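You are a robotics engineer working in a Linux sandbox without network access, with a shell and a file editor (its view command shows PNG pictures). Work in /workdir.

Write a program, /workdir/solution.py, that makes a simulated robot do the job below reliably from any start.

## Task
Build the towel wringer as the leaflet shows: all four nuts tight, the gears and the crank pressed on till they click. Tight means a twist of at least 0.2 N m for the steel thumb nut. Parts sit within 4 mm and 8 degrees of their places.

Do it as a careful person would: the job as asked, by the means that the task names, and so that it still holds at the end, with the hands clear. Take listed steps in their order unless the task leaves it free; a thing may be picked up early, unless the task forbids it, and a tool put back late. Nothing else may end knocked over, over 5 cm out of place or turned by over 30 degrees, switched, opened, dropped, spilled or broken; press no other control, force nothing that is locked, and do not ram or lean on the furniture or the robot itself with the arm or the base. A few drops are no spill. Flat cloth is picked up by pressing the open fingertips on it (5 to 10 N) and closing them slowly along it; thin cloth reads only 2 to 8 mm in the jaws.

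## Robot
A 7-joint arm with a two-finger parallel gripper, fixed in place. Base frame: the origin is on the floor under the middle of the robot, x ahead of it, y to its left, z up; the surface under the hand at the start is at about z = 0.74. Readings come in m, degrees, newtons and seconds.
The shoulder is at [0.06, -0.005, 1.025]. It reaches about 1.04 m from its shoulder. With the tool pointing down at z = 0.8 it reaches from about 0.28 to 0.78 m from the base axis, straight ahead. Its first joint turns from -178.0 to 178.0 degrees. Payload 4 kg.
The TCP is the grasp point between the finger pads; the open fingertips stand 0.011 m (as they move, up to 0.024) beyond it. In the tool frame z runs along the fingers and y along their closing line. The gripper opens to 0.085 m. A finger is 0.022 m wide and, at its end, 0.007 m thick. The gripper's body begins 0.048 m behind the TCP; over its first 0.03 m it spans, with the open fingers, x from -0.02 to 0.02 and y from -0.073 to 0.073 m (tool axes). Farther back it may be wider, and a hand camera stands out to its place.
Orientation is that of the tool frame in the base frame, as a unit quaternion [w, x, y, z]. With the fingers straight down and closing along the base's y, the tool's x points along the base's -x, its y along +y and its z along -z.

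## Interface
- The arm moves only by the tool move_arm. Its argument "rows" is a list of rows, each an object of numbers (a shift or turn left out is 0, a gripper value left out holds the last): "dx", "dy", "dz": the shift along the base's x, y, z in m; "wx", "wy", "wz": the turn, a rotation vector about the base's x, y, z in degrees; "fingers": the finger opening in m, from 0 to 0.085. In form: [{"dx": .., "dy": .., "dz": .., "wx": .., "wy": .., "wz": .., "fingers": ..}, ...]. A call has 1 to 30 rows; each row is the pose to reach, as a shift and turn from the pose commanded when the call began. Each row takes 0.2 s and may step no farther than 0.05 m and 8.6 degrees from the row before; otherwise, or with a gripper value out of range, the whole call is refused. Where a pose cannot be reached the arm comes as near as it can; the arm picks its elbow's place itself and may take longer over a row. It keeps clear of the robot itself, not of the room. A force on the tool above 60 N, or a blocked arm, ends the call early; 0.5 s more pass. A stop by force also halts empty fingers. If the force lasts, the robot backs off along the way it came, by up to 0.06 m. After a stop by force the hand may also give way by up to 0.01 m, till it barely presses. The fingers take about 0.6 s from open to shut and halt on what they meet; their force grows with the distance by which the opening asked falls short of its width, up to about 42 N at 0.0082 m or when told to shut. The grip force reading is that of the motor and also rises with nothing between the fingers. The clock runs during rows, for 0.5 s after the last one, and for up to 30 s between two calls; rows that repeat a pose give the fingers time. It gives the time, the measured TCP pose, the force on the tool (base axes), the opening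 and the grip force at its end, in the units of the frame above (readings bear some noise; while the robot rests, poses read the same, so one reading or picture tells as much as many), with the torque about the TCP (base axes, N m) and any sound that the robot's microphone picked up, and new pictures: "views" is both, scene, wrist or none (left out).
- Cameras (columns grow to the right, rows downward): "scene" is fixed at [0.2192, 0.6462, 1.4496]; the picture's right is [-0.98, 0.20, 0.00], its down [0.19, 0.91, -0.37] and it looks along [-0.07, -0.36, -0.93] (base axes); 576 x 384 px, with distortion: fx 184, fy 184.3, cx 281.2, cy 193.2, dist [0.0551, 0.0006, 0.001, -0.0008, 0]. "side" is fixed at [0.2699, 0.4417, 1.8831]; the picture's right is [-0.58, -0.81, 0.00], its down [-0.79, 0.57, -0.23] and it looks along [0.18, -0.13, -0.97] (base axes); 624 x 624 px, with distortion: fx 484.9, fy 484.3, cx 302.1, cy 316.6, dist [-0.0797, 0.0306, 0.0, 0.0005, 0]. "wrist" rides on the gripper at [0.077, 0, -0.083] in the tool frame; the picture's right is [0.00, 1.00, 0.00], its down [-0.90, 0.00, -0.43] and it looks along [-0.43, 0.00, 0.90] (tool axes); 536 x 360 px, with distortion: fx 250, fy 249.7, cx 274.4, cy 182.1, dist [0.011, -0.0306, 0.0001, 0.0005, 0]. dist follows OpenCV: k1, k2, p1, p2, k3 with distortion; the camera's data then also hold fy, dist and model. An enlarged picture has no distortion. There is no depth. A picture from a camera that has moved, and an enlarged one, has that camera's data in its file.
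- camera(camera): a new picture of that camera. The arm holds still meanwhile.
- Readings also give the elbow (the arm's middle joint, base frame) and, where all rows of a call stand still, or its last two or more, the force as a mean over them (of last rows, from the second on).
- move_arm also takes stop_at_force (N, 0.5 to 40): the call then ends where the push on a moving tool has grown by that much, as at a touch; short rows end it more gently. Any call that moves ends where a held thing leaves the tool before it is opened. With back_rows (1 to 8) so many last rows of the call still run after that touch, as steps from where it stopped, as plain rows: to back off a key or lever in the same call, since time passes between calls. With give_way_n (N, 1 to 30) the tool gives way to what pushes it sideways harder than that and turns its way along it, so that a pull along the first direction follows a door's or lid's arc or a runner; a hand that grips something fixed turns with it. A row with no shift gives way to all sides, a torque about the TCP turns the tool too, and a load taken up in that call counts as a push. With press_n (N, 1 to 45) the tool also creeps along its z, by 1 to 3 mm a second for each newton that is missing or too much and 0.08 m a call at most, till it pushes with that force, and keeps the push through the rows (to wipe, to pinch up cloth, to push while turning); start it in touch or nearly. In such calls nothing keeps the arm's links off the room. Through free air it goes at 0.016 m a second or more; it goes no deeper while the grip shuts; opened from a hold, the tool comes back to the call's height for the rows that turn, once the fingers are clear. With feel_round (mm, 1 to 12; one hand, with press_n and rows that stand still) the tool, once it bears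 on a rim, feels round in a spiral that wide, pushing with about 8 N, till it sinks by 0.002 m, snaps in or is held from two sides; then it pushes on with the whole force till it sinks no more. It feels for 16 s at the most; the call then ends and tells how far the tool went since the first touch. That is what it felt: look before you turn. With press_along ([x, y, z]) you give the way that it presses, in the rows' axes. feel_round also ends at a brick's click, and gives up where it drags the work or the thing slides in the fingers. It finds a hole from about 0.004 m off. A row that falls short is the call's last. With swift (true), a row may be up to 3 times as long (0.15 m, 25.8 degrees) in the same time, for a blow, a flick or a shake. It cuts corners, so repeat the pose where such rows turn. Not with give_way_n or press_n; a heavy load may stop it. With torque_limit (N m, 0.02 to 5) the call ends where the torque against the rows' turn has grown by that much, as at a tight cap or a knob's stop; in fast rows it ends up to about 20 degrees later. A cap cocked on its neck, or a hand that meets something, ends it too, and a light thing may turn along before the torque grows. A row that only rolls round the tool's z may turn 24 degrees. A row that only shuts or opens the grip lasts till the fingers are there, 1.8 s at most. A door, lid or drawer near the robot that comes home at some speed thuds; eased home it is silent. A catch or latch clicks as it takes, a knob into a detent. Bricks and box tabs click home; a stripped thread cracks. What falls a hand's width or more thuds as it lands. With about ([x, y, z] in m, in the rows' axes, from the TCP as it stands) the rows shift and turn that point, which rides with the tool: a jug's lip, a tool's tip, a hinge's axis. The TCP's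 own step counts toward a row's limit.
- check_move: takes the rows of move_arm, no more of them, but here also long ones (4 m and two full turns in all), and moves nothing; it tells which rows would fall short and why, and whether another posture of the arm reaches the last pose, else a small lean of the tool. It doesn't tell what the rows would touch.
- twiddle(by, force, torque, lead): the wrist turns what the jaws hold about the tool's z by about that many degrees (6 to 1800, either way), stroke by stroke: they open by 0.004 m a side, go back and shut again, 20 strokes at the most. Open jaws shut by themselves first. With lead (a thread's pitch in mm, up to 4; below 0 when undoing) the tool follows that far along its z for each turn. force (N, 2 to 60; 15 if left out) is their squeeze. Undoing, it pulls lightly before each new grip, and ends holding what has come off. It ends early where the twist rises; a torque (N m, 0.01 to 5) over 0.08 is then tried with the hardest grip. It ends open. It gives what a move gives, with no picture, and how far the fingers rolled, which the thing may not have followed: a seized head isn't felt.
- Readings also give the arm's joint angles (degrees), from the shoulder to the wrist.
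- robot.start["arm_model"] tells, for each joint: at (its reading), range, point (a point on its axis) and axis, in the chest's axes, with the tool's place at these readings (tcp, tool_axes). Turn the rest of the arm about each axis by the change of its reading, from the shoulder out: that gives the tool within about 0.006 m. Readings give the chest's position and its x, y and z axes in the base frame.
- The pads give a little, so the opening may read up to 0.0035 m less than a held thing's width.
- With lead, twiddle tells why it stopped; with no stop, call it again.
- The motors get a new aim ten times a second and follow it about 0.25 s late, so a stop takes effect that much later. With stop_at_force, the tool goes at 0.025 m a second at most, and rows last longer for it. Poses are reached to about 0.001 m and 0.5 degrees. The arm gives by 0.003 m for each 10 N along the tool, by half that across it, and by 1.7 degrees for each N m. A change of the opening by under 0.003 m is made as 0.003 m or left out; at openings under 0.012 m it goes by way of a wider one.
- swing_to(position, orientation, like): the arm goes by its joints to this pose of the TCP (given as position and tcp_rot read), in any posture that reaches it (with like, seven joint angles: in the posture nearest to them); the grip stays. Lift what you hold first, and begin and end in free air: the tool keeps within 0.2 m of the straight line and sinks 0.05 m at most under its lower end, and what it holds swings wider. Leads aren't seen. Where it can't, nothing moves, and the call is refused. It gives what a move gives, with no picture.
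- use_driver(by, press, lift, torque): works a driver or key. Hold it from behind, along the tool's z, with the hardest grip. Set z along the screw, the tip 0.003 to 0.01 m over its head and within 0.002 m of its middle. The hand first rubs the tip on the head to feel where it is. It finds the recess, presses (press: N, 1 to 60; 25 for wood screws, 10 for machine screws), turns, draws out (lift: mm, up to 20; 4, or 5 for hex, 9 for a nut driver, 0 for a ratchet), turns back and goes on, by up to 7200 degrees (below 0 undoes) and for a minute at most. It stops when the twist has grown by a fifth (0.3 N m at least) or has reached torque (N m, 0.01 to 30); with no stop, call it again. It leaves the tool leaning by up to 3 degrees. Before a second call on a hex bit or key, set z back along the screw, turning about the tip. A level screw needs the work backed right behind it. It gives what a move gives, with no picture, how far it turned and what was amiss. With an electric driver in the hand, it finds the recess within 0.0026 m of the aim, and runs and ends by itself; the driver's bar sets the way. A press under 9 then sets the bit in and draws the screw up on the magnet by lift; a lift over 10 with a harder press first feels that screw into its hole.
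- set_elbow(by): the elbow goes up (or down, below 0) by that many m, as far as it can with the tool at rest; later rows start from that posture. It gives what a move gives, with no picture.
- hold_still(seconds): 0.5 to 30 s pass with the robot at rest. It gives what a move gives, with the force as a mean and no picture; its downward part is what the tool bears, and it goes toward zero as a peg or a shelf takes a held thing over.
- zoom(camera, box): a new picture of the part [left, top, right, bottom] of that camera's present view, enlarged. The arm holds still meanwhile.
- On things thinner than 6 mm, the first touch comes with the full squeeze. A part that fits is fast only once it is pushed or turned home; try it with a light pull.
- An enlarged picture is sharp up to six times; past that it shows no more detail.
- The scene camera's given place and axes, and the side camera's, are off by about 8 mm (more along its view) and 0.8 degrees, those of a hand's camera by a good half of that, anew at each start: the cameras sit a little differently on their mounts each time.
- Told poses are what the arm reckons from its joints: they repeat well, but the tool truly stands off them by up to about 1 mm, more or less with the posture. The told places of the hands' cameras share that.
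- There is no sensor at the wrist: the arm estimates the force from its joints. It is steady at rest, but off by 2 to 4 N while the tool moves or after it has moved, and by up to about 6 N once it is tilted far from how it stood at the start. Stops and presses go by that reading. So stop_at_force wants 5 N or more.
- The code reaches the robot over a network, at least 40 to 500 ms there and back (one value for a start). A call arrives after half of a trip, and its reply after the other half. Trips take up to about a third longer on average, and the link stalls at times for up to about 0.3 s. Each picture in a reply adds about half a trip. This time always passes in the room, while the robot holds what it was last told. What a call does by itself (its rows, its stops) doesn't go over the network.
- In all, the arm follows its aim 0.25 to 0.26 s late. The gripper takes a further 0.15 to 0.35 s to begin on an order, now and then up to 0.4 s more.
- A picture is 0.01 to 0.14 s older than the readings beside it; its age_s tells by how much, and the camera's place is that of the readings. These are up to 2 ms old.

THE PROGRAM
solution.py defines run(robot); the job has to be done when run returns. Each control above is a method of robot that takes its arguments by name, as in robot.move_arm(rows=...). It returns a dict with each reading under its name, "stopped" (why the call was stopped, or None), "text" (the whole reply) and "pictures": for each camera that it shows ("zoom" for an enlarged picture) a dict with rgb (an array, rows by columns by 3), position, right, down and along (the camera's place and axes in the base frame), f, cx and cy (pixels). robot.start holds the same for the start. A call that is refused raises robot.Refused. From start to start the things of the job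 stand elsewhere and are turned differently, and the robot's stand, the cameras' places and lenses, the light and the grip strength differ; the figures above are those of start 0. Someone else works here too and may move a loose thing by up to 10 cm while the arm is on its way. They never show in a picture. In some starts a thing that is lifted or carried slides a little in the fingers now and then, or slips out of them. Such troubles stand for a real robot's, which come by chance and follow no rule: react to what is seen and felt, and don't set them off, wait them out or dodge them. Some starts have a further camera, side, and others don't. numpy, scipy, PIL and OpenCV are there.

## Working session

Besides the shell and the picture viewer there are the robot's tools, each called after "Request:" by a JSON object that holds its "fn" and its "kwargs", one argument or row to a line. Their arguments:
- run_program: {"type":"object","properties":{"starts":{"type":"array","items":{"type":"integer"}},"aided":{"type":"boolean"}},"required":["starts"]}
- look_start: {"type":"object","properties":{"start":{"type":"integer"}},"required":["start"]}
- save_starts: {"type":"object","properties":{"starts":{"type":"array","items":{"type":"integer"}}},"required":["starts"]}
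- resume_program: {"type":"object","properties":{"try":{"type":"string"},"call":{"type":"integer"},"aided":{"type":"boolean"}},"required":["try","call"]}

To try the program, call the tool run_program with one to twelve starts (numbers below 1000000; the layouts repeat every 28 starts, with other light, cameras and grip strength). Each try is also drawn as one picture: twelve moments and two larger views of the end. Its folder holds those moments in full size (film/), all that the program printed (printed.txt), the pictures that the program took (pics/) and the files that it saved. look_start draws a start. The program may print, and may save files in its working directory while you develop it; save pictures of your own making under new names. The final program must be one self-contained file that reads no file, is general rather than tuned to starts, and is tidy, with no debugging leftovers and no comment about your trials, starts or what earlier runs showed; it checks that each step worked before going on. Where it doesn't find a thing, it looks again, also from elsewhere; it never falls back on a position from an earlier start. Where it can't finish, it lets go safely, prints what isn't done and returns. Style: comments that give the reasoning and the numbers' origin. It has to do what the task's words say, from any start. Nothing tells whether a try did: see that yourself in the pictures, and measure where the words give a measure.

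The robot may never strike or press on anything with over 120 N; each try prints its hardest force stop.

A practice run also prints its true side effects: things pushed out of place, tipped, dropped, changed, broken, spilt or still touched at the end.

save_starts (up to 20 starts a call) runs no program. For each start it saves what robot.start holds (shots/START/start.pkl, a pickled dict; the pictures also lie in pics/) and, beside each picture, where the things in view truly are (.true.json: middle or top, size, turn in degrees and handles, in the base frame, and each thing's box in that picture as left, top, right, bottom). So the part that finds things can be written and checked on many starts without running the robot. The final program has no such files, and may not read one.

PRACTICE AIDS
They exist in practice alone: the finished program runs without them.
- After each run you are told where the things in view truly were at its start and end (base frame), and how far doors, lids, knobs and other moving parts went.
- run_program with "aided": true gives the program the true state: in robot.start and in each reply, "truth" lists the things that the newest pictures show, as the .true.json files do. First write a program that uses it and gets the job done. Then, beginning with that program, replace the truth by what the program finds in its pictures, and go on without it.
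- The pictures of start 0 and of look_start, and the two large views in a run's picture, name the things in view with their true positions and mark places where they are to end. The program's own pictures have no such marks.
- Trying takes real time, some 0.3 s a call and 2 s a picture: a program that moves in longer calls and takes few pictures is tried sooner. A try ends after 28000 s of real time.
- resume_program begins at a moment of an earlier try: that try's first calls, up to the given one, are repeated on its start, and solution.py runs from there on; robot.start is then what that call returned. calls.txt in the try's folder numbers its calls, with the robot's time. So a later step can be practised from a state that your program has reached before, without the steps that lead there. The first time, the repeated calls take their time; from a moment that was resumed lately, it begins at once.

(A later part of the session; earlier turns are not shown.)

```bash
cd /workdir && cat src/c_parts.py src/e_scene.py
```

```text
# ---------------------------------------------------------------------------------------------
# The kit. Sizes were measured by fitting these shapes to enlarged pictures from several sides.
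# ---------------------------------------------------------------------------------------------

SIDES = (1, -1)
CORNERS = tuple(itertools.product(SIDES, SIDES))


def slab(half_x, half_y, bottom, top):
    return Box((-half_x, half_x), (-half_y, half_y), (bottom, top))


def mirrored(xs, ys, zs):
    """A box and those of its mirror images in x and y that differ from it."""
    spans = {(tuple(sorted(s * np.array(xs))), tuple(sorted(t * np.array(ys)))) for s, t in CORNERS}
    return [Box(x, y, zs) for x, y in sorted(spans)]


def lathe(*profile, at=(0, 0)):
    """A turned piece with the given (z, radius) profile."""
    return [Rod((*at, a[0]), (*at, b[0]), a[1], b[1])
            for a, b in zip(profile, profile[1:]) if a[0] != b[0]]


def holes(places, radius, *heights):
    return [((*place, z), Z, radius) for place in places for z in heights]


class Kind:
    """What is known of one kind of thing.

    body maps materials to the solids by which it is sought; the first one leads the search.
    details are further solids. period is the turn about its z that leaves it unchanged (0 if it
    is round). It is laid out turned by laid, with its lowest point raised over the table; tipped
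    lists the other turns in which it can come to rest, and wobble is the doubt about those. sure
    is the edge support from which it counts as seen: chance edges give up to 0.35, a well
    modelled thing 0.5 and more. bore gives the heights of the two mouths of a dark bore.
    """

    def __init__(self, name, count, body, details=(), rims=(), period=180, step=1.5,
                 laid=(0 * Z,), raised=0, tipped=(), wobble=0, skin=None, bore=(), sure=0.42):
        self.name, self.count, self.period = name, count, period
        self.wobble, self.bore, self.sure = wobble, bore, sure
        solids = [solid for group in body.values() for solid in group]
        self.shape = Shape(solids + list(details), rims, step)
        self.rough = Shape(solids, rims, self.shape.radius / 7)
        self.small = self.shape.radius < 70     # held, it shows whole in one picture
        self.skin = skin or {name: self.inside(group) for name, group in body.items()}
        self.laid = [self.resting(turn(rotvec), raised) for rotvec in laid]
        self.rests = [self.resting(turn(rotvec), 0) for rotvec in (*laid, *tipped)]

    @staticmethod
    def inside(solids):
        shape = Shape(solids, step=100)
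        points = np.random.default_rng(0).uniform(shape.corners.min(0), shape.corners.max(0),
                                                  (1500, 3))
        return points[shape.distance(points) < -0.5][:30]

    def foot(self, pose):
        return apply(pose, self.shape.corners)[:, 2].min()

    def resting(self, pose, height):
        return shift(z=height - self.foot(pose)) @ pose

    def looks(self, pose):
        """The materials that show from above in a pose, each with points of it."""
        if self.bore and abs(pose[2, 2]) > 0.9:
            return {"hole": np.array([self.bore[int(pose[2, 2] > 0)] * Z]), **self.skin}
        return self.skin


UPRIGHT_X, STUD_Y, PEG_Y = 100, 28, 66.1
STUDS = [(s * UPRIGHT_X, t * STUD_Y) for s, t in CORNERS]
PEGS = [(s * UPRIGHT_X, t * PEG_Y) for s, t in CORNERS]

FRAME = Kind(
    "frame", 1, step=4, sure=0.35,
    body={"green": [slab(125, 70, 0, 11), *mirrored((92.2, 107.8), (-35.6, 35.6), (1, 64.3)),
                    *mirrored((92.2, 107.8), (12.8, 35.6), (64.3, 152.5)),
                    *mirrored((92.2, 107.8), (35.6, 84.7), (84, 94.3))]},
    details=[*mirrored((82.8, 85.6), (-32, 32), (1, 14.3)),
             *mirrored((24.6, 82.8), (29.2, 32), (1, 14.3)),
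             *[rod for at in STUDS for rod in
               lathe((152.5, 6), (180, 6), (180, 2.9), (200.5, 2.9), (202, 2), at=at)],
             *[rod for at in PEGS for rod in lathe((94.3, 2.8), (106, 2.8), (108, 1.6), at=at)]])
PAN = Kind(
    "drip pan", 1, step=2, tipped=(90 * X,), sure=0.33,      # its edges are mere glints
    body={"grey": [slab(76, 23, 0, 1.6), *mirrored((-76, 76), (25.2, 27.2), (1.6, 22)),
                   *mirrored((78.4, 80.4), (-23, 23), (1.6, 22))]})
BLOCK = Kind(
    "bearing block", 2, step=1, tipped=(90 * X, 90 * Y, 180 * X),
    body={"brass": [slab(11.35, 11.85, 0, 11.7),
                    *mirrored((-11.35, 11.35), (6.7, 11.85), (11.7, 26)),
                    *mirrored((8.7, 11.35), (11.85, 16.9), (0, 26))]})
LOWER_ROLLER = Kind(
    "lower roller", 1, period=0, step=2, laid=(90 * Y,), raised=5.6,
    body={"white": lathe((-86, 22), (86, 22))},
    details=[*lathe((-113.5, 5.9), (-88, 5.9), (-88, 20), (-86, 22)),
             *lathe((86, 22), (88, 20), (88, 5.9), (113.5, 5.9), (113.5, 5), (127.5, 5),
                    (127.5, 4), (142.5, 4), (143.5, 3))])
UPPER_ROLLER = Kind(
    "upper roller", 1, period=0, step=2, laid=(90 * Y,), raised=5.6,
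    body={"blue": lathe((-86, 22), (86, 22))},
    details=[*[rod for s in SIDES for rod in lathe(*[(s * z, r) for z, r in (
                 (86, 22), (88, 20), (88, 15), (90.3, 15), (90.3, 11.7), (109, 11.7), (109, 5.9),
                 (113.5, 5.9))])],
             *lathe((113.5, 5), (123.5, 5), (124.5, 4))])
BOARD = Kind(
    "feed board", 2, step=2, raised=18, body={"wood": [slab(113, 22, 0, 8)]},
    rims=holes([(s * UPRIGHT_X, 0) for s in SIDES], 3.8, 0, 8))
SADDLE = Kind(
    "pressure saddle", 2, step=1, tipped=(90 * X, 90 * Y, 143 * X, 128 * Y, 180 * X),
    body={"white": [slab(11.4, 11.9, 4.7, 13.8), *mirrored((8.7, 11.4), (11.9, 16.9), (4.7, 13.8)),
                    *lathe((13.8, 4.9), (22, 4.9))]},
    details=[*mirrored((-8.6, 8.6), (8, 11.8), (0, 4.7)), *lathe((22, 4.9), (24, 3.5))])
SPRING = Kind(
    "spring", 2, period=0, step=1, raised=1, tipped=(90 * Y,),
    body={"red": lathe((1, 8.7), (25, 8.7))}, rims=holes([(0, 0)], 5.4, 1, 25))
BRIDGE = Kind(
    "bridge", 1, step=2, raised=18, rims=holes(STUDS, 3.9, 0, 8),
    body={"green": [slab(86.3, 16, 0, 8), *mirrored((86.3, 114), (-39.9, 39.9), (0, 8))]})
NUT = Kind(
    "thumb nut", 4, period=0, step=1, tipped=(90 * Y, 180 * Y), bore=(1, 14),
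    body={"grey": lathe((0, 7), (4.4, 7), (4.4, 12.4), (15, 12.4))},
    rims=holes([(0, 0)], 4, 0) + holes([(0, 0)], 3.3, 15))
GEAR = Kind(
    "gear", 2, period=0, tipped=(90 * Y, 180 * Y), sure=0.3,        # its teeth are not modelled
    body={"black": lathe((0, 22.8), (10, 22.8))}, rims=holes([(0, 0)], 5.3, 0, 10))
GEAR.rests[1][2, 3] = 21.5      # on its edge, it stands lower than the tips of its teeth suggest
CRANK = Kind(
    "crank", 1, period=360, laid=(90 * X, -90 * X, 0 * X), rims=holes([(0, 0)], 4.1, 0, 16),
    wobble=(0, 0, 0.7, 3, 3, 0),        # it lies on its hub and its handle
    body={"brown": lathe((13, 9), (45, 9.4), at=(61, 0)),
          "green": [*lathe((0, 11), (16, 11)), Box((8, 61), (-7, 7), (0, 7))]},
    details=[*lathe((0, 7), (7, 7), (7, 6), (13, 9), at=(61, 0)),
             *lathe((45, 9.4), (56, 5.9), at=(61, 0))])

# The rollers look alike end for end but for these shaft ends, which take the gears.
SHAFT_ENDS = {LOWER_ROLLER: Shape(lathe((128, 4), (143, 4)), step=1),
              UPPER_ROLLER: Shape(lathe((120, 5), (124, 5)), step=1)}
# A gear looks alike on both sides but for this chamfer of its bore, which has to go on first.
CHAMFER = Shape(lathe((0, 6.3), (0.3, 6.3)), step=0.5)
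OVERTURNED = turn(180 * X, GEAR.shape.centre)

# An A3 sheet that leans back by 30 degrees, ruled into three rows.
LEAFLET = Kind(
    "leaflet", 1, period=360, step=10, sure=0.3, laid=(60 * X,),
    body={"print": [Box((-210, 210), (0, 297), (-1.5, 0)), Box((-203, 203), (8, 94), (0, 0.2)),
                    Box((-203, 203), (181, 267), (0, 0.2))]},
    skin={"print": np.array([(x, y, 0) for x in range(-175, 176, 25) for y in (25, 70)])})

# What stays on the table, in the axes of the thing that it bears.
FIXTURES = {
    LEAFLET: Shape([Box((-210, 210), (0, 297), (-120, -2))], step=10),
    BRIDGE: Shape([slab(60, 24, -18, -14), *mirrored((47, 60), (-24, 24), (-14, 0))], step=4),
    BOARD: Shape([slab(70, 38, -18, -15), *mirrored((57, 70), (-38, 38), (-14, 0))], step=4),
    **dict.fromkeys(SHAFT_ENDS, Shape([Box((14, 28), (-40, 40), (-68, 68))], step=4))}

# The large ones come first, as each find hides its pixels from the later searches.
KINDS = (FRAME, LEAFLET, BRIDGE, UPPER_ROLLER, LOWER_ROLLER, BOARD, CRANK, GEAR, BLOCK, SPRING,
         PAN, SADDLE, NUT)

# The doubt about the pose of a thing that lies on the table, and of one that fell on other things.
ON_TABLE, ASKEW = (5, 5, 0.01, 0.01, 0.01, 8), (5, 5, 6, 8, 8, 8)
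# The heights of those: the frame's base, the laden racks, the boards, the posts and the bridge.
LEDGES = (12, 26, 103, 150, 188)


def scan(view, kind, rest, props=()):
    """(score, pose) of where a kind seems to lie as rest does; on one of the props, if given."""
    blockers = view.hand + view.blockers
    view = view.halved if kind.shape.radius > 100 else view
    looks = kind.looks(rest)
    material, points = next(iter(looks.items()))
    anchor, foot = apply(rest, points.mean(0)), kind.foot(rest)
    free = ~view.silhouette(blockers, foot + 2)
    scale = view.scale(view.on_level(view.middle, anchor[2])[0])
    girth = max(0.3, 0.3 * scale * np.median(np.std(points, axis=0)))
    like = cv2.GaussianBlur(view.paint(material) * free, (0, 0), girth)
    # A thing's middle may be a bore or in shade, and the frame's covered by what is built in.
    like = cv2.morphologyEx(like, cv2.MORPH_DILATE if kind is FRAME else cv2.MORPH_CLOSE,
                            np.ones((1 + int((90 if kind is FRAME else 12) * scale),) * 2))
    edgy = cv2.GaussianBlur(view.edge_maps.max(0) * free, (0, 0), 0.4 * scale * kind.shape.radius)
    stride = 2 if len(points) > 1 else 1
    spots = view.on_level(
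        stride * np.argwhere(((like > 0.45) & (edgy > 0.08))[::stride, ::stride])[:, ::-1],
        anchor[2])
    out = norm((spots - SHOULDER)[:, :2], axis=1)
    spots = spots[(out > 245) & (out < 1150)]      # past the robot's own stand, and not too far
    if props:
        spots = spots[np.min([shape.distance(apply(inv(pose), spots + (foot - anchor[2]) * Z))
                              for shape, pose in props], axis=0) < 5 + kind.shape.radius / 3]
    # What is hidden or outside the picture counts neither for nor much against a pose.
    layers = [np.where(free, layer, 0.2) for layer in view.edge_maps]
    layers += [np.where(free, view.paint(name), 0.3) for name in looks]
    layers = np.pad(np.float32(layers), ((0, 0), (1, 1), (1, 1)), constant_values=0.25)
    period = kind.period if abs(rest[2, 2]) > 0.99 else 360 if kind.period else 180
    yaws = np.arange(0, max(period, 1), np.degrees(2.5 / (scale * kind.shape.radius)))
    found = []
    # Within a tile the outline is seen from much the same side.
    tiles = (spots[:, :2] // 150) @ (1, 100)
    for tile in (spots[tiles == key] for key in np.unique(tiles)):
        moves = np.float32((tile - tile.mean(0)) @ view.pose[:3, :3]).T[:, :, None]

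        def gather(points, layer):
            x, y, z = moves + np.float32((points - view.eye) @ view.pose[:3, :3]).T[:, None]
            column, row = (
                (along / z * np.float32(focal) + np.float32(middle + 1.5)).clip(0, int(size) + 1)
                .astype(np.int32) for along, focal, middle, size
                in zip((x, y), view.focal, view.middle, view.size))
            return layers.take((np.int32(layer) * layers.shape[1] + row) * layers.shape[2]
                               + column).mean(1)

        for yaw in yaws:
            pose = shift(*tile.mean(0)) @ turn(yaw * Z) @ shift(*-anchor) @ rest
            if kind is LEAFLET and abs(wrap(heading(pose[:, 1]) - heading(tile[0]))) > 50:
                continue        # it stands facing the reader
            points, _, normals = view.trace(kind.rough, pose)
            some = slice(None, None, len(points) // 70 + 1)
            score = gather(points[some], np.round(heading(normals[some].T) / 22.5) % 8)
            for layer, skin in enumerate(looks.values(), 8):
                score *= gather(apply(pose, skin), layer) ** (1 / len(looks))
            found += [(score[k], tile[k], yaw)
                      for k in np.argsort(-score)[:max(3, 200 // len(yaws))] if score[k] > 0.08]
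    peaks = []
    for score, spot, yaw in sorted(found, key=first, reverse=True):
        if all(norm(spot - other) > 15 or abs(wrap(yaw - turned, period or 1)) > 40
               for _, other, turned in peaks):
            peaks.append((score, spot, yaw))
            if len(peaks) == kind.count + 9:
                break
    return [(score, shift(*spot) @ turn(yaw * Z) @ shift(*-anchor) @ rest)
            for score, spot, yaw in peaks]


def likeness(views, kind, pose):
    """How well (0-1) the colours at a pose suit the kind."""
    shares = []
    for name, skin in kind.looks(pose).items():
        values = []
        for view in views:
            points = apply(pose, skin)
            column, row = view.project(points[view.sees(points)]).round().astype(int).T
            values += list(view.paint(name)[row, column])
        shares.append(np.mean(values) if values else 0.3)
    return np.prod(shares) ** (1 / len(shares))


def candidates(views, kind, rests, props=()):
    """Poses of a kind that the views bear out together, the best first, with their scores."""
    guesses = [(score, pose, index) for index, view in enumerate(views) for rest in rests
               for score, pose in scan(view, kind, rest, props)]
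    if not guesses:
        return []
    scores, poses, sources = map(np.array, zip(*guesses))
    centres = (poses @ np.r_[kind.shape.centre, 1])[:, :3]
    near = norm(centres[:, None] - centres, axis=2) < 7 + kind.shape.radius / 15
    # What truly lies on the table turns up at the same spot in several views.
    votes = sum(np.max(near * scores * (sources == index), axis=1) for index in set(sources))
    chosen = []
    for k in np.argsort(-scores * np.sqrt(votes)):
        if near[k, chosen].sum() < 3 and len(chosen) < 8 + 5 * kind.count:
            chosen.append(k)
    found = [fit(views, kind.shape, pose, ASKEW if props else ON_TABLE, (6, 4, 2))
             for pose in poses[chosen]]
    return sorted(((support * likeness(views, kind, pose), pose) for pose, support in found),
                  key=first, reverse=True)


# ---------------------------------------------------------------------------------------------
# What stands where, and the ways between.
# ---------------------------------------------------------------------------------------------

class Thing:
    """One part of the kit, where it is believed to be."""

    def __init__(self, kind, pose):
        self.kind, self.pose = kind, pose
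        self.built_in = None        # its pose in the frame's axes, once it is there
        self.barred = []            # tool poses at which the hand failed to get at it

    @property
    def centre(self):
        return apply(self.pose, self.kind.shape.centre)

    @property
    def body(self):
        return self.kind.shape, self.pose

    def bars(self, tool):
        return any(norm(rotvec_of(tool @ inv(other))) < 25 and norm((tool - other)[:3, 3]) < 14
                   for other in self.barred)


def gap(bodies, others, enough=30.0):
    """The least distance between two lists of (shape, pose), up to enough."""
    for one, two in itertools.product(bodies, others):
        apart = norm(apply(one[1], one[0].centre) - apply(two[1], two[0].centre))
        if apart < one[0].radius + two[0].radius + max(enough, 0):
            for (shape, pose), (other, other_pose) in ((one, two), (two, one)):
                points = apply(inv(pose) @ other_pose, other.feelers)
                near = np.all(np.abs(points - shape.centre) < shape.half + max(enough, 0), axis=1)
                if near.any():
                    enough = min(enough, shape.distance(points[near]).min())
    return enough


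def depth_in(outline, points):
    """How far inside a convex outline on the table each point is."""
    return -np.max(points[:, :2] @ outline.equations[:, :2].T + outline.equations[:, 2], axis=1)


def finger_bodies(pose, opening):
    return [(finger_shape(round(opening)), pose)]


def hand_bodies(pose, opening):
    """(shape, pose) of the fingers, the wrist and the forearm, for a tool pose."""
    wrist = apply(pose, -WRIST_TO_TCP * Z)
    bearing, shoulder, elbow = reach_for(wrist)
    forearm = shift(*wrist) @ turn(bearing * Z) @ turn((shoulder + elbow) * Y)
    return finger_bodies(pose, opening) + [(WRIST_SHAPE, pose), (FOREARM_SHAPE, forearm)]


def around_shoulder(bearing, radius, height):
    return apply(turn(bearing * Z), (radius, 0, height)) + SHOULDER * (1, 1, 0)


def from_shoulder(point):
    """A point's bearing and level distance from the shoulder."""
    return heading(point - SHOULDER), norm((point - SHOULDER)[:2])


def looking(eye, target, roll=0):
    """The tool pose for a look from eye at target; unrolled, the camera is on the far side."""
    along = unit(target - eye)
    right = unit(np.cross(np.cross(along, np.cross(eye - SHOULDER, Z)), along))
    return from_axes(right, np.cross(along, right), along, eye) @ turn(roll * Z) @ inv(CAMERA)


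def raised(pose, height, bend, aside):
    """Postures for a pose taken to a height: straight up first, then by up to aside mm off that."""
    out = unit((apply(pose, -WRIST_TO_TCP * Z) - SHOULDER) * (1, 1, 0))
    ways = [0 * out, -10 * out] + [far * apply(turn(angle * Z), out) for far in (25, 50, 90, 150)
                                   for angle in (180, 0, 135, -135, 90, -90) if far <= aside]
    for way in ways if height > pose[2, 3] else ways[:1]:
        joints = posture(shift(*way[:2], max(0, height - pose[2, 3])) @ pose, bend)
        if joints is not None:
            yield joints


class Scene:
    """The table and all that is known to be on it."""

    def __init__(self):
        self.table = 740.0      # as told; measured once the frame is found
        self.things = []
        # (shape, pose) of the robot's column, and later of the racks and of the leaflet's prop
        self.fixtures = [(Shape(lathe((-285, 120), (150, 120)), step=20), shift(*SHOULDER))]
        self.frame = None
        self.extent = None      # the outline of where the kit lay at first
        self.bounds = None      # the outline that the hand keeps within, for fear of walls

    def fence(self):
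        centres = np.array([thing.centre for thing in self.things])
        self.extent = ConvexHull(np.vstack([ring(at, Z, 1, np.inf)[0] for at in centres])[:, :2])
        self.bounds = ConvexHull(np.vstack([ring(SHOULDER, Z, 420, 50)[0]] + [
            ring(at, Z, 160, 50)[0] for at in centres])[:, :2])

    def of(self, kind):
        return [thing for thing in self.things if thing.kind is kind]

    def loose(self, kind):
        return [thing for thing in self.of(kind) if thing.built_in is None]

    def bodies(self, *left_out):
        return [thing.body for thing in self.things if thing not in left_out]

    def obstacles(self, *left_out):
        return self.bodies(*left_out) + self.fixtures

    def move(self, thing, pose):
        thing.pose = pose
        for other in self.things:
            if thing is self.frame and other.built_in is not None:
                other.pose = pose @ other.built_in

    def admits(self, thing):
        """Whether a new thing's place is not taken by a known one."""
        if thing.kind is LEAFLET and (self.frame.centre - thing.centre) @ thing.pose[:3, 2] < 0:
            return False        # it faces the work
        others = self.bodies() + self.fixtures * (thing.kind not in FIXTURES)
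        return (gap([thing.body], others, 1) > -2
                and all(norm(thing.centre - other.centre) > 12 for other in self.things))

    def screens(self, thing, pose, tool, camera=CAMERA):
        """Whether other things hide much of a thing at a pose from the camera on the tool."""
        eye, points = apply(tool, camera[:3, 3]), apply(pose, thing.kind.rough.points)
        return np.mean(np.any([shape.hides(apply(inv(at), eye), apply(inv(at), points), 1.0)
                               for shape, at in self.bodies(thing)], axis=0)) > 0.4

    def room(self, bodies, *left_out, enough=30.0):
        """How far some bodies keep from the table and from all on it, up to enough."""
        corners = np.vstack([apply(pose, shape.corners) for shape, pose in bodies])
        if self.bounds:
            enough = min(enough, depth_in(self.bounds, corners).min())
        return gap(bodies, self.obstacles(*left_out), min(enough, corners[:, 2].min() - self.table))
```

```bash
cd /workdir && cat src/h_work.py; cat t.py; cat dev.py; cat mk.sh fin.sh; cat rbody.py
```

```text
# ---------------------------------------------------------------------------------------------
# Taking things and putting them down.
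# ---------------------------------------------------------------------------------------------

TOUCH = 7       # N; the force reading is off by up to 4 N while the arm moves


class Handler(Scout):
    """Grips things, keeps track of how they sit in the fingers, and sets them on the table."""

    def __init__(self, robot):
        super().__init__(robot)
        self.grasp = self.pick = None       # how and where the held thing was taken
        self.gripped = None     # the pose in the fingers that the held thing is expected to keep

    def feel(self, way, step, force=TOUCH):
        """Shift the tool by way, step mm a row, or till it touches; gives the mm left to go."""
        arm = self.arm
        end, left = arm.aim[:3, 3] + way, norm(way)
        for _ in range(4):
            before, stopped = left, arm.move(shift(*left * unit(way)) @ arm.aim, step,
                                             stop_at_force=force)
            left = (end - arm.pose[:3, 3]) @ unit(way)
            # The reading's drift can stop it too; only a real touch does so twice in one place.
            if not stopped or before - left < 1 or left < 2:
                break
            step = 1 if left < 10 else 2
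        log("feel", way, "left %.1f" % left)
        return left

    def find_again(self, thing):
        """Look for a thing that is not where it was: nearby first, then all over the table."""
        self.scene.things.remove(thing)
        stands = self.look_from(places_near(thing.centre, (12, -8)))
        self.search([thing.kind], stands, fallen=True)
        self.survey([thing.kind], fallen=True)

    def screened(self, thing, pose):
        return self.scene.screens(thing, pose, self.arm.pose, self.camera @ self.mount)

    def check_place(self, thing):
        thing.pose, support, _ = self.close_up(thing)
        if support < 0.9 * thing.kind.sure:
            self.find_again(thing)

    def take(self, plan):
        """Grip a thing as planned and lift it, looking at it till the fingers stand round it."""
        arm, thing, grasp, pick = self.arm, plan.thing, plan.grasp, plan.pick
        thing.pose = pick.pose
        log("take", thing.kind.name, "%.1f" % plan.cost, thing.centre, grasp.pose[:3, 3], grasp.pose[:3, 2], plan.pick.play, plan.place.drop)

        def still_there(within):
            if self.screened(thing, thing.pose):
                return
            pose, support, _ = self.close_up(thing)
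            if support < 0.75 * thing.kind.sure or norm((pose - thing.pose)[:3, 3]) > within:
                self.ease(thing.pose @ pick.tool @ STAND_OFF)
                self.find_again(thing)
                for other in self.scene.loose(thing.kind):
                    if norm(other.centre - thing.centre) < 3:       # it only shows badly from here
                        other.barred = thing.barred + [thing.pose @ pick.tool]
                raise Trouble("it was no longer where it had been seen")
            thing.pose = pose

        self.open_to(grasp.width + pick.play)
        self.travel(thing.pose @ pick.tool @ STAND_OFF)
        still_there(7)
        tool = thing.pose @ pick.tool
        self.ease(tool @ shift(z=-35))
        left = self.feel(35 * tool[:3, 2], 4)
        still_there(2.5 + thing.kind.shape.radius / 60)
        if left > 2.5:
            thing.barred.append(tool)
            self.ease(tool @ STAND_OFF)
            raise Trouble("the fingers met something on their way to it")
        arm.grip(0)
        # The jaws centre it and square it up; along their faces it stays where it lay.
        off = apply(inv(arm.pose) @ thing.pose, grasp.point) - apply(inv(grasp.pose), grasp.point)
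        self.held, self.grasp, self.pick = thing, grasp, pick
        self.hold = self.gripped = shift(*off * (1, 0, 1)) @ inv(grasp.pose)
        log("gripped", thing.kind.name, arm.opening, off)
        self.check_grip()
        self.feel(8 * Z, 2, 20)
        above = self.above(arm.aim, arm.joints, arm.aim[2, 3] + 30, aside=50, spare=2, margin=1)
        self.ease(tool @ STAND_OFF if above is None else tool_pose(above))
        self.measure_hold()

    def holding(self):
        # The pads give by up to 3.5 mm.
        return self.held and -5 < self.arm.opening - self.grasp.width < 3

    def check_grip(self):
        if not self.holding():
            raise Trouble(f"the fingers read {self.arm.opening:.0f} mm, not {self.grasp.width:.0f}")

    def views_of_held(self):
        """A view of a small held thing; for a long one, the whole view and its end enlarged."""
        kind, tool = self.held.kind, self.arm.pose
        if kind.small:
            middle = apply(tool @ self.hold, kind.shape.centre)
            return [self.picture(middle, max(42, kind.shape.radius + 5))]
        ends = apply(self.hold, np.outer(SIDES, 0.8 * kind.shape.half * (kind.shape.half > 70)))
        return [self.picture(), self.picture(apply(tool, ends[np.argmax(ends[:, 0])]), 38)]

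    def measure_hold(self):
        """Look how the held thing sits in the fingers; gives the views, which show more besides."""
        self.check_grip()
        thing, shape, tool = self.held, self.held.kind.shape, self.arm.pose
        views = self.past(self.views_of_held(), thing)
        basis = tool @ shift(*apply(self.gripped, self.grasp.point))
        roll = 2 if thing.kind is BOARD else 0.3    # gripped aslant, a board may right itself
        loose = min(1, 35 / shape.radius)           # the jaws square up long things well
        # One camera tells depth poorly, so the depth at which the thing was gripped holds, unless
        # the picture is clearly better explained by its having slid.
        doubt = 1.2 * loose, 0.4, 0.01, roll, 0.4, 0.5 * loose
        pose, support = fit(views, shape, tool @ self.gripped, doubt, (2, 1.2, 0.8, 0.6), basis)
        # A slide goes downward along the pads' faces, and may tilt it about the closing line.
        down = unit(-tool[2, :3] * (1, 0, 1))
        basis = basis @ from_axes(np.cross(Y, down), Y, down, 0 * Z)
        local, slides = inv(basis) @ tool @ self.gripped, []
        for far, tilt in itertools.product((0, 4, 9), (0, 4, -4, 10, -10, 20, -20)):
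            guess = basis @ motion((0, 0, far, 0, tilt, 0)) @ local
            doubt = 0.3, 0.4, 3 if far else 0.01, roll, 4, 0.3
            slid, better = fit(views, shape, guess, doubt, (4, 2.5, 1.5, 0.8), basis)
            change = inv(basis) @ slid @ inv(local)
            swung = np.radians(abs(rotvec_of(change)[1])) * shape.radius
            if change[2, 3] > -0.5 and max(change[2, 3], swung) > 2:
                slides.append((better, slid))
        better, slid = max(slides, key=first, default=(0, pose))
        log("hold", *[x for p, s in ((pose, support), (slid, better)) for d in [inv(basis) @ p @ inv(tool @ self.gripped) @ basis] for x in (d[:3, 3].round(1), rotvec_of(d).round(1), "%.2f" % s)])
        if max(support, better) < FAINT and self.screened(thing, tool @ self.hold):
            return views
        # The spring's slanting coils and a gear's teeth mimic a tilt, so they take more evidence.
        if better > support + {SPRING: max(0.2, support / 2), GEAR: 0.16}.get(thing.kind, 0.08):
            log("SLID")
            pose, support, self.gripped = slid, better, inv(tool) @ slid
        if support < FAINT:
            raise Trouble("it does not sit in the fingers as it should")
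        self.hold, thing.pose = inv(tool) @ pose, pose
        return views

    def place_for(self, goal, seat=None):
        """The Station at goal for the thing as it now sits in the fingers, or None."""
        grasp = self.grasp._replace(pose=inv(self.gripped))
        reached = reaches(likes(self.held.kind, goal), grasp)
        return next(places_of(self.scene, self.held, grasp, reached, seat), (0, None))[1]

    def has_slid(self):
        change = self.gripped @ self.grasp.pose
        return norm(rotvec_of(change)) > 3 or norm(change[:3, 3]) > 4

    def let_go(self, play):
        self.arm.grip(max(self.grasp.width, self.arm.opening) + play)
        self.held.pose, self.held = self.arm.pose @ self.hold, None

    def put_down(self, place=None):
        """Set the held thing down: at a planned place, else where it lay or where there is room."""
        thing = self.held
        if place is None or self.has_slid():
            goals = itertools.chain([(place or self.pick).pose],
                                    stopovers(self.scene, thing, thing.kind.rests))
            place = next(filter(None, map(self.place_for, goals)), None)
        # If the hand can't level it, it goes back the way it came, and its old place levels it.
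        place = place._replace(tool=inv(self.hold)) if place else self.pick
        tool = place.pose @ place.tool
        sag = max(0, thing.kind.foot(place.pose) - thing.kind.foot(tool @ self.hold))
        self.travel(shift(z=30 + sag) @ tool)
        self.ease(shift(z=10 + sag) @ tool)
        self.feel(-(10.5 + sag) * Z, 1.5, TOUCH if sag < 1 else BUMP)
        self.let_go(place.play)
        self.ease(shift(z=40) @ self.arm.aim)
        thing.pose = place.pose
        self.check_place(thing)
exec(open('dev.py').read());exec(open('top.py').read())
w=state(50,133,'s17');sc=w.scene;t=sc.of(CRANK)[0];seat=SEATS[18];goal=sc.frame.pose@seat.pose
p=plan_stopover(sc,t,seat);S0=p.place.pose
ex=[]
for start in (t.pose,S0,turn((.7,2,-.3),apply(S0,CRANK.shape.centre))@S0):
  t.pose=start;print('--',start[2,1],heading(start[:,0]),np.array(free_spots(sc,t))[:,:2].round().tolist())
  for S in stopovers(sc,t,[CRANK.rests[2]]):
    q=plan_move(sc,t,S,goal,seat);p=q and plan_move(sc,t,t.pose,S)
    if q: print(S[:2,3].round(),heading(S[:,0]).round(),round(q.cost,1),p and (round(p.cost,1),p.grasp.point,p.grasp.pose[:3,2],best_posture(start@p.pick.tool).round(),best_posture(S@p.place.tool).round()));ex.append((CRANK.shape,S))
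sheet([topview(sc,ex,S=.7)],1)
from pk import *
import time
for f in sorted(glob.glob('/workdir/src/*.py')): exec(compile(open(f).read(),f,'exec'))
np.set_printoptions(precision=2,suppress=True,linewidth=200)
def tool(c):
    T=shift(*c['p']*1000);T[:3,:3]=c['R'];return T
def draw(v,items,sc=1,col=(255,0,255),im=None):
    if im is None: im=cv2.resize(gam(v.rgb),None,fx=sc,fy=sc,interpolation=cv2.INTER_CUBIC)
    for sh,T in items:
        P,px,_=v.trace(sh,T)
        for p in px[v.sees(P)]:
            x,y=np.round((p+.5)*sc-.5).astype(int);im[y,x]=col
            if sc>1: im[y,x+1]=col
    return im
exec(open('/workdir/devhead.py').read().replace("open('log.txt','w')","sys.stdout"))
def state(run,start,tag): return load_state(open(rundir(run,start)+'/state_%s.txt'%tag).read().split()[1],None)
cd /workdir; cat src/*.py devhead.py body.py > solution.py
cd /workdir; cat src/*.py | grep -vE '^ +log\(' > solution.py; python -c "compile(open('solution.py').read(),'s','exec')"; wc -l solution.py; awk 'length>100' solution.py; grep -nE '[^.]\blog\(' solution.py
def run(robot):
    w=resume(robot);w.arm.reply=robot.start;w.arm.aim=w.arm.pose
    thing=w.filled[SEATS[0]];views=[]
    for stand in w.vantages(thing):
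        sight = thing.centre - apply(stand, CAMERA[:3, 3])
        if any(angle_between(sight, thing.centre - view.eye) < 25 for view in views): continue
        if stand is not w.arm.aim:
            if not w.passable([stand], 20): continue
            w.travel(stand)
        views+=w.close_up(thing, (), (1, 1, 2, 1, 1, 1), (3, 2, 1.2, 0.8, 0.8))[2]
        if len(views)==4:break
```

```bash
cd /workdir && cat src/g_look.py
```

```text
# ---------------------------------------------------------------------------------------------
# Getting about and finding things.
# ---------------------------------------------------------------------------------------------

BUMP = 15                               # N; well over the drift of the force reading
BERTH = 18                              # mm that a fast move keeps from all things
FAINT = 0.22                            # edge support under which a thing is surely not there
PLAIN = 0.55                            # edge support that leaves no doubt


def calibrate(pose, sights, pad_sights):
    """The camera's mount, the frame's pose and the joints' offsets, from views round the frame.

    sights are (view of the frame, joint angles); they fix the mount's shift to about 1 mm. That
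    shift counts against the fingers, so pad_sights, (view of their pads, told tool pose), then get
    the greater weight.
    """
    # The mount is said to be off by about 5 mm (more along the view) and 0.5 degrees, and the
    # tool by up to 1 mm, which is 0.1 degrees at a joint.
    doubt = np.array([6, 6, 12, 0.6, 0.6, 0.6, 20, 20, 0.3, 0.01, 0.01, 5] + 7 * [0.1])

    def unpack(unknowns):
        mount, offsets = motion(unknowns[:6]), unknowns[12:]
        for view, joints in sights:
            view.pose = pose_error(joints, offsets) @ view.told @ mount
        for view, _ in pad_sights:
            view.pose = view.told @ mount
        return mount, pose @ motion(unknowns[6:12]), offsets

    def refine(unknowns, reaches, pads):
        for reach in reaches:
            frame, matches, rates = unpack(unknowns)[1], [], []
            for view, joints in sights:
                for match in matches_of([view], FRAME.shape, frame, reach):
                    matches.append(match)
                    rates.append(np.column_stack(
                        [-match.rates(view.pose), match.rates(pose @ shift(*unknowns[6:9]))]
                        + [-match.rates(at)[:, 3:] @ axis
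                           for at, axis in zip(chain(joints), JOINT_AXES)]))
            for view, tool in pads:
                for match in 4 * matches_of([view], PAD_FACES, tool, reach / 2):
                    matches.append(match)
                    rates.append(np.pad(-match.rates(view.pose), ((0, 0), (0, 13))))
            unknowns = unknowns + settle(matches, rates, doubt, unknowns)
        return sum(match.support().mean() for match in matches), unknowns

    _, rough = refine(np.zeros(19), (16, 12, 8, 6, 4, 3, 2, 1.5), [])
    # The pads have several edges close together, so they are fitted from several sides.
    return unpack(max((refine(rough + np.pad(nudge, (0, 16)), (3, 2, 1.5, 1, 1, 1), pad_sights)
                       for nudge in 1.5 * np.array([0 * X, X, -X, Y, -Y])), key=first)[1])


def places_near(point, asides):
    """(bearing, radius) of overviews that show a point from so many degrees aside."""
    bearing, radius = from_shoulder(point)
    return [(bearing + aside, np.clip(radius - 40, 400, 720)) for aside in asides]


class Scout:
    """Moves the hand through free air, and keeps the scene up to date with the hand's camera."""

    def __init__(self, robot):
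        self.robot, self.arm, self.scene = robot, Arm(robot), Scene()
        self.held, self.hold = None, None       # the thing in the fingers, and its pose there
        self.mount = np.eye(4)
        picture = robot.camera(camera="wrist")["pictures"]["wrist"]
        self.white = table_colour([picture["rgb"]])
        self.lens = View(picture, self.white)
        self.camera = inv(self.arm.pose) @ self.lens.told

    def load(self, pose):
        return [(self.held.kind.shape, pose @ self.hold)] if self.held else []

    def clearance(self, pose, enough):
        """How far the hand and its load keep from all else at a pose, up to enough."""
        return self.scene.room(hand_bodies(pose, self.arm.opening) + self.load(pose), self.held,
                               enough=enough)

    def passable(self, poses, margin):
        return all(self.clearance(pose, margin) >= margin for pose in poses)

    def sweeps_free(self, *postures, margin=BERTH):
        return all(self.passable(map(tool_pose, sweep(*leg)), margin)
                   for leg in zip(postures, postures[1:]))

    def open_to(self, opening):
        if not self.held and abs(opening - self.arm.opening) > 1.5:
            self.arm.grip(opening)

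    def above(self, pose, joints, height, aside, spare, margin=BERTH):
        """A posture like joints at a height, with a free straight way to a pose; None if none.

        The way keeps spare mm from all things, or else about as much as the pose itself does.
        """
        tightest = self.clearance(pose, spare) - 1
        for option in raised(pose, height, np.sign(joints[5]) or 1, aside):
            way = between(pose, tool_pose(option), 6)
            # The wrist's two rolls may trade against each other, but neither can go round.
            if (np.abs(option - joints).max() < 120 and self.passable(way[-1:], margin)
                    and self.passable(way, tightest)):
                return option
        return None

    def detour(self, starts, ends):
        """Postures from one of starts to one of ends: free ways grow from both till two meet."""
        dice = np.random.default_rng(0)
        trees = [[[joints] for joints in roots] for roots in (starts, ends)]
        for count in range(900 if starts and ends else 0):
            # Short ways with few stops get their chance first.
            spread = min(0.3 + count / 200, 1.2) * np.array([10, 15, 0, 20, 30, 25, 40])
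            short = [[way for way in tree if len(way) <= 1 + count / 250] for tree in trees]
            ways = [some[dice.integers(len(some))] for some in short]
            via = dice.dirichlet((2, 2)) @ [way[-1] for way in ways] + dice.normal(0, spread)
            if allowed(via):
                free = [self.sweeps_free(via, way[-1]) for way in ways]
                if all(free):
                    return [*ways[0], via, *ways[1][::-1]]
                for tree, way in itertools.compress(zip(trees, ways), free):
                    tree.append(way + [via])
        raise Trouble("there is no free way")

    def route(self, goal, joints):
        """Postures, from above the tool to above a pose, between which the arm can swing freely."""
        arm = self.arm
        for aside, spare in ((25, 6), (150, 10), (25, 2), (150, 2)):
            ups, overs = [], []
            for height in self.scene.table + np.arange(70, 440, 30):
                for options, end in ((ups, (arm.aim, arm.joints)), (overs, (goal, joints))):
                    option = self.above(*end, height, aside, spare)
                    options += [] if option is None else [option]
                if ups and overs and self.sweeps_free(ups[-1], overs[-1]):
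                    return ups[-1], overs[-1]
        if overs and not ups:
            # The arm is in a posture of its own choosing, and has to swing out of that.
            for _ in range(8):
                if self.clearance(arm.aim, 70) < 70:
                    self.ease(shift(z=30) @ arm.aim)
            ups = [arm.joints]
        return self.detour(ups, overs)

    def travel(self, goal):
        """Go up, over and down to a pose, no higher than the things on the way ask for."""
        arm, joints = self.arm, best_posture(goal)
        if joints is None:
            raise Trouble("a pose is out of reach")
        if np.abs(joints - arm.joints).max() < 30:
            if self.passable(between(arm.aim, goal, 12), 60):
                return self.freely(arm.move(goal))
            if self.passable(between(arm.aim, goal, 12), 3):
                return self.ease(goal)
        up, *onward = self.route(goal, joints)
        log("route", len(onward), tool_pose(up)[2, 3] - self.scene.table)
        if norm((tool_pose(up) - arm.aim)[:3, 3]) > 2:
            self.freely(arm.move(tool_pose(up), 20))
        # Where the elbow has wandered it is set right first, for which the hand may have to rise.
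        for _ in range(4):
            if any(self.sweeps_free(arm.joints, end, margin=BERTH - 6) for end in (onward[0], up)):
                break
            arm.move(shift(z=30) @ arm.aim, 15)
        if not self.sweeps_free(arm.joints, onward[0], margin=BERTH - 6):
            onward.insert(0, up)
        for joints in onward:
            self.freely(arm.swing(joints))
        if norm((goal - arm.aim)[:3, 3]) > 2:
            self.ease(goal)

    def ease(self, goal):
        """Go straight to a pose near things, slowly enough to stop at an unforeseen touch."""
        start = self.arm.aim
        stopped = self.arm.move(goal, 15, stop_at_force=BUMP)
        # The stop goes by the growth of the force, so a push could build up over short moves.
        if stopped or norm(self.arm.reply["wrist_force"]) > BUMP + 3:
            self.arm.move(between(self.arm.aim, start, 15)[0], 5)
            self.freely(stopped or "the hand bears on something")
        self.arm.trim()

    @staticmethod
    def freely(stopped):
        if stopped:
            raise Trouble(f"a move through free air ended early ({stopped})")

    def pixel_of(self, point):
        self.lens.pose = self.arm.pose @ self.camera @ self.mount
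        self.lens.hand = finger_bodies(self.arm.pose, self.arm.opening)
        return self.lens.project(point)

    def picture(self, target=None, radius=0):
        """A new view; with a target, enlarged to radius mm round it (six times at most)."""
        if target is None:
            picture = self.robot.camera(camera="wrist")["pictures"]["wrist"]
        else:
            middle, size = self.pixel_of(target), self.lens.size
            half = np.minimum(max(30, radius * self.lens.scale(target)) * size / size[1], size / 2)
            middle = np.clip(middle, half, size - half)
            box = np.r_[middle - half, middle + half].tolist()
            picture = self.robot.zoom(camera="wrist", box=box)["pictures"]["zoom"]
        view = View(picture, self.white, self.mount, self.arm.error)
        view.hand = finger_bodies(self.arm.pose, self.arm.opening)
        return view

    def past(self, views, *left_out):
        """The views, knowing that all things but those left out may hide something."""
        for view in views:
            view.blockers = self.scene.bodies(*left_out)
        return views

    def overview(self, bearing, radius):
        """A look at the table from 440 mm above it, where the hand clears all that stands there."""
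        table = self.scene.table
        eye = around_shoulder(np.clip(bearing, -88, 88), 410 + 0.29 * radius, table + 440)
        return looking(eye, around_shoulder(bearing, radius, table))

    def spot_frame(self):
        """The frame's rough pose. The more of the table has been seen, the less proof it takes."""
        guesses, pictures, rest = [], [], shift(z=self.scene.table)
        for bearing, enough in ((25, 0.55), (60, 0.3), (-10, 0.2), (-45, 0.12), (-75, 0.12)):
            self.freely(self.arm.swing(posture(self.overview(bearing, 520))))
            view = self.picture()
            pictures.append(view.rgb)
            view.white = self.white = table_colour(pictures)
            guesses += [(score * likeness([view], FRAME, pose), pose)
                        for score, pose in scan(view, FRAME, rest)]
            score, pose = max(guesses, key=first, default=(0, None))
            log("frame", score)
            if score > enough:
                return pose
        raise Trouble("the frame is not to be seen")

    def upright_views(self, pose):
        """Enlarged views of both uprights of a frame at a pose."""
        return [self.picture(apply(pose, (s * UPRIGHT_X, 0, 120)), 95) for s in SIDES]

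    def find_frame(self):
        """Find the frame, and calibrate the camera, the joints and the table's height on it."""
        arm, scene = self.arm, self.scene
        arm.grip(WIDE_OPEN)
        pose = self.spot_frame()
        middle = apply(pose, 110 * Z)
        bearing, radius = from_shoulder(middle)
        sights, pad_sights = [], []
        # Looks from both sides give depth; rolled ones tell the mount's errors from the frame's.
        for aside, nearer, roll in ((24, 90, 0), (0, 80, 75), (0, 30, 0), (-24, 90, 0),
                                    (0, 80, -75)):
            eyes = [around_shoulder(bearing + share * aside, max(420, radius - nearer) + out,
                                    scene.table + 420)
                    for share in (1, 0.7, 0.4) for out in (0, 30, 60, 90)]
            postures = (posture(looking(eye, middle, share * roll))
                        for share in (1, 0.6) for eye in eyes)
            joints = next((joints for joints in postures if joints is not None), None)
            if joints is not None:
                self.freely(arm.swing(joints))
                pads = self.picture(apply(arm.pose, -8 * Z), 40)
                pads.hand = []
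                pad_sights.append((pads, inv(arm.error) @ arm.pose))
                sights += [(view, arm.joints) for view in self.upright_views(pose)]
        self.mount, pose, arm.offsets = calibrate(pose, sights, pad_sights)
        arm.aim, views = arm.pose, list(map(first, sights))
        pose, support = fit(views, FRAME.shape, pose, (1, 1, 0.1, 0.02, 0.02, 1), (1,))
        log("mount", self.mount[:3, 3], rotvec_of(self.mount), pose[:3, 3], heading(pose[:, 0]), support, len(views), self.arm.offsets)
        if support < FRAME.sure:
            raise Trouble("the frame does not look as expected")
        scene.table, scene.frame = pose[2, 3], Thing(FRAME, pose)
        scene.things.append(scene.frame)

    def close_up(self, thing, views=(), doubt=ON_TABLE, reaches=(5, 3, 2, 1.2, 0.8, 0.8)):
        """Fit a thing in a new enlarged view and the given ones: its pose, score and all views."""
        kind = thing.kind
        views = self.past([*views, self.picture(thing.centre, kind.shape.radius + 6)], thing)
        # A wide search can take a chamfer's one edge for its other, so it has to do clearly better.
        narrow, wide = (fit(views, kind.shape, thing.pose, np.maximum(doubt, kind.wobble), some)
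                        for some in (reaches[-3:], reaches))
        pose, support = wide if wide[1] > narrow[1] + 0.04 else narrow
        log("close_up", kind.name, pose[:3, 3], (pose - thing.pose)[:3, 3], rotvec_of(pose @ inv(thing.pose)), "%.2f %.2f" % (support, likeness(views, kind, pose)))
        return pose, support, views

    def lie_of(self, thing, views, support):
        """The best of all the ways in which a fallen thing may lie there: its support and pose."""
        scene, kind, reaches = self.scene, thing.kind, (6, 4, 3, 2, 1.2, 0.8)
        options, askew = [(support - 0.05, thing.pose)], []
        level = turn(heading(thing.pose[:, 0]) * Z)
        for rest, yaw in itertools.product(kind.rests, range(0, 360, 30)):
            flat = shift(z=scene.table) @ turn(yaw * Z) @ level @ rest
            way = thing.centre - apply(flat, kind.shape.centre)
            if way[2] < 15:
                options.append(fit(views, kind.shape, shift(*way[:2]) @ flat,
                                   np.maximum(ON_TABLE, kind.wobble), reaches)[::-1])
            askew.append(shift(*way) @ flat)
        # With one edge up on something, its middle is nearer the camera on the same line of sight.
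        sight = np.mean([view.eye for view in views], axis=0) - thing.centre
        for axis, angle in itertools.product(level[:3, :2].T, (6, -6, 16, -16, 28, -28, 42, -42)):
            tilted = turn(angle * axis, thing.centre) @ thing.pose
            rise = kind.foot(thing.pose) - kind.foot(tilted)
            askew += [shift(*sight * rise / sight[2]) @ tilted] * int(rise < 25)
        for pose, support in (fit(views, kind.shape, guess, ASKEW, reaches) for guess in askew):
            # Askew it must lean on something, and fit better than so loose a fit does anyway.
            body = [(kind.shape, pose)]
            if (gap(body, scene.obstacles()) < 3
                    and min(gap(body, scene.bodies()), kind.foot(pose) - scene.table) > -2):
                options.append((support - 0.06, pose))
        log("lie", np.array(sorted(map(first, options))[::-1][:8]), options[0][0], max(options, key=first)[1][2])
        return max(options, key=first)

    def confirm(self, thing, stands, doubt, fallen):
        """Refine and score a guess in an enlarged view from the best stand; from two if it fell."""
        def shown(view):
            return view.sees(apply(thing.pose, thing.kind.shape.corners), 10).mean()

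        def merit(stand):
            return (shown(stand[1]) - norm(stand[1].eye - thing.centre) / 1500
                    + 0.03 * (norm((stand[0] - self.arm.pose)[:3, 3]) < 5))

        views, chosen = [], sorted(stands, key=merit, reverse=True)[:1 + fallen]
        for stand, _ in chosen:
            if norm((stand - self.arm.pose)[:3, 3]) > 5:
                self.travel(stand)
            thing.pose, support, views = self.close_up(thing, views, doubt)
            if support < FAINT:
                return 0
        whole = sum(shown(view) > 0.8 for _, view in chosen)
        if fallen and support > thing.kind.sure - 0.1 and whole < 2:
            # In one view alone, or at a picture's rim, the edges of other things can pass for it.
            for place in places_near(thing.centre, (14, -14)):
                if self.look_from([place]):
                    thing.pose, support, views = self.close_up(thing, views, doubt)
        if fallen:
            support, thing.pose = self.lie_of(thing, views, support)
        if thing.kind is GEAR:
            self.tell_sides(thing, views)
        if thing.kind in SHAFT_ENDS and not self.tell_ends(thing):
            return 0
        return support * min(1, likeness(views, thing.kind, thing.pose) / 0.3)

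    def tell_ends(self, roller):
        """Set a roller's pose the right way round; tells whether its ends clearly differ."""
        end, ways = SHAFT_ENDS[roller.kind], [roller.pose, roller.pose @ turn(180 * X)]
        supports = [fit([self.picture(apply(way, end.centre), 30)], end, way, [0.3] * 6, (1,))[1]
                    for way in ways]
        log("ends", np.array(supports))
        roller.pose = ways[int(np.argmax(supports))]
        return np.ptp(supports) > 0.1

    def tell_sides(self, gear, views):
        """Set a gear's pose the right way round."""
        shown, hidden = sorted((gear.pose, gear.pose @ OVERTURNED),
                               key=lambda way: (views[-1].eye - gear.centre) @ way[:3, 2])
        # The chamfer's edge has a support of 0.3 and more, the plain side less than 0.1.
        support = fit(self.past(views, gear), CHAMFER, shown, [0.01] * 6, (1,))[1]
        log("chamfer", support)
        gear.pose = shown if support > 0.19 else hidden

    def guesses(self, kind, stands, fallen):
        """(hint, pose, doubt) of where a kind may lie: on the table, then on top of things."""
        scene, views = self.scene, [view for _, view in stands]
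        rests = [shift(z=scene.table) @ rest for rest in kind.laid + kind.rests * fallen]
        for hint, pose in candidates(self.past(views), kind, rests):
            yield hint, pose, ON_TABLE
        if fallen:
            rests = [shift(z=scene.table + ledge) @ rest for ledge in LEDGES for rest in kind.rests]
            # Nothing stays on the largest bodies, which are the leaflet and the robot's column.
            props = [body for body in scene.obstacles() if body[0].radius < 200]
            for hint, pose in candidates(self.past(views), kind, rests, props):
                yield hint, pose, ASKEW

    def search(self, kinds, stands, fallen=False):
        """Add to the scene those missing things of the kinds that the stands' views show."""
        scene = self.scene
        for kind in self.missing(kinds):
            tried, certain = [], kind.sure + 0.1
            for hint, pose, doubt in self.guesses(kind, stands, fallen):
                thing = Thing(kind, pose)
                near = [score for score, other in tried if norm(thing.centre - other.centre) < 15]
                if hint > 0.15 and len(near) < 2 and sum(near) < certain and scene.admits(thing):
                    log("candidate", kind.name, "%.2f" % hint, thing.centre)
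                    score = hint if kind is LEAFLET else self.confirm(thing, stands, doubt, fallen)
                    tried.append((score, thing))
                if len(scene.of(kind)) + sum(score > certain for score, _ in tried) >= kind.count:
                    break
            for score, thing in sorted(tried, key=first, reverse=True):
                if score > kind.sure and len(scene.of(kind)) < kind.count and scene.admits(thing):
                    scene.things.append(thing)
                    if kind in FIXTURES and not fallen:
                        scene.fixtures.append((FIXTURES[kind], thing.pose))

    def look_from(self, places):
        """The stands (tool pose, view) of overviews at those (bearing, radius) that are free."""
        stands = []
        for pose in itertools.starmap(self.overview, places):
            if posture(pose) is not None and self.passable([pose], BERTH):
                self.travel(pose)
                self.open_to(WIDE_OPEN)
                view = self.picture()
                view.hand += self.load(self.arm.pose)
                stands.append((self.arm.pose, view))
        return stands

    def missing(self, kinds=KINDS):
        return [kind for kind in kinds if len(self.scene.of(kind)) < kind.count]

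    def survey(self, kinds=KINDS, fallen=False):
        """Look over the whole table for what is missing, then again from farther out."""
        bearing, _ = from_shoulder(self.scene.frame.centre)
        rounds = ([(aside, 420) for aside in (-66, -44, -22, 0, 22, 44)]
                  + [(aside, 700) for aside in (32, 10, -12, -36)],
                  [(aside, 620) for aside in (-55, -25, 0, 20)]
                  + [(aside, 350) for aside in (33, 11, -11, -33, -55)])
        for places in rounds:
            if self.missing(kinds):
                stands = self.look_from([(bearing + aside, out) for aside, out in places])
                self.search(kinds, stands, fallen)
```

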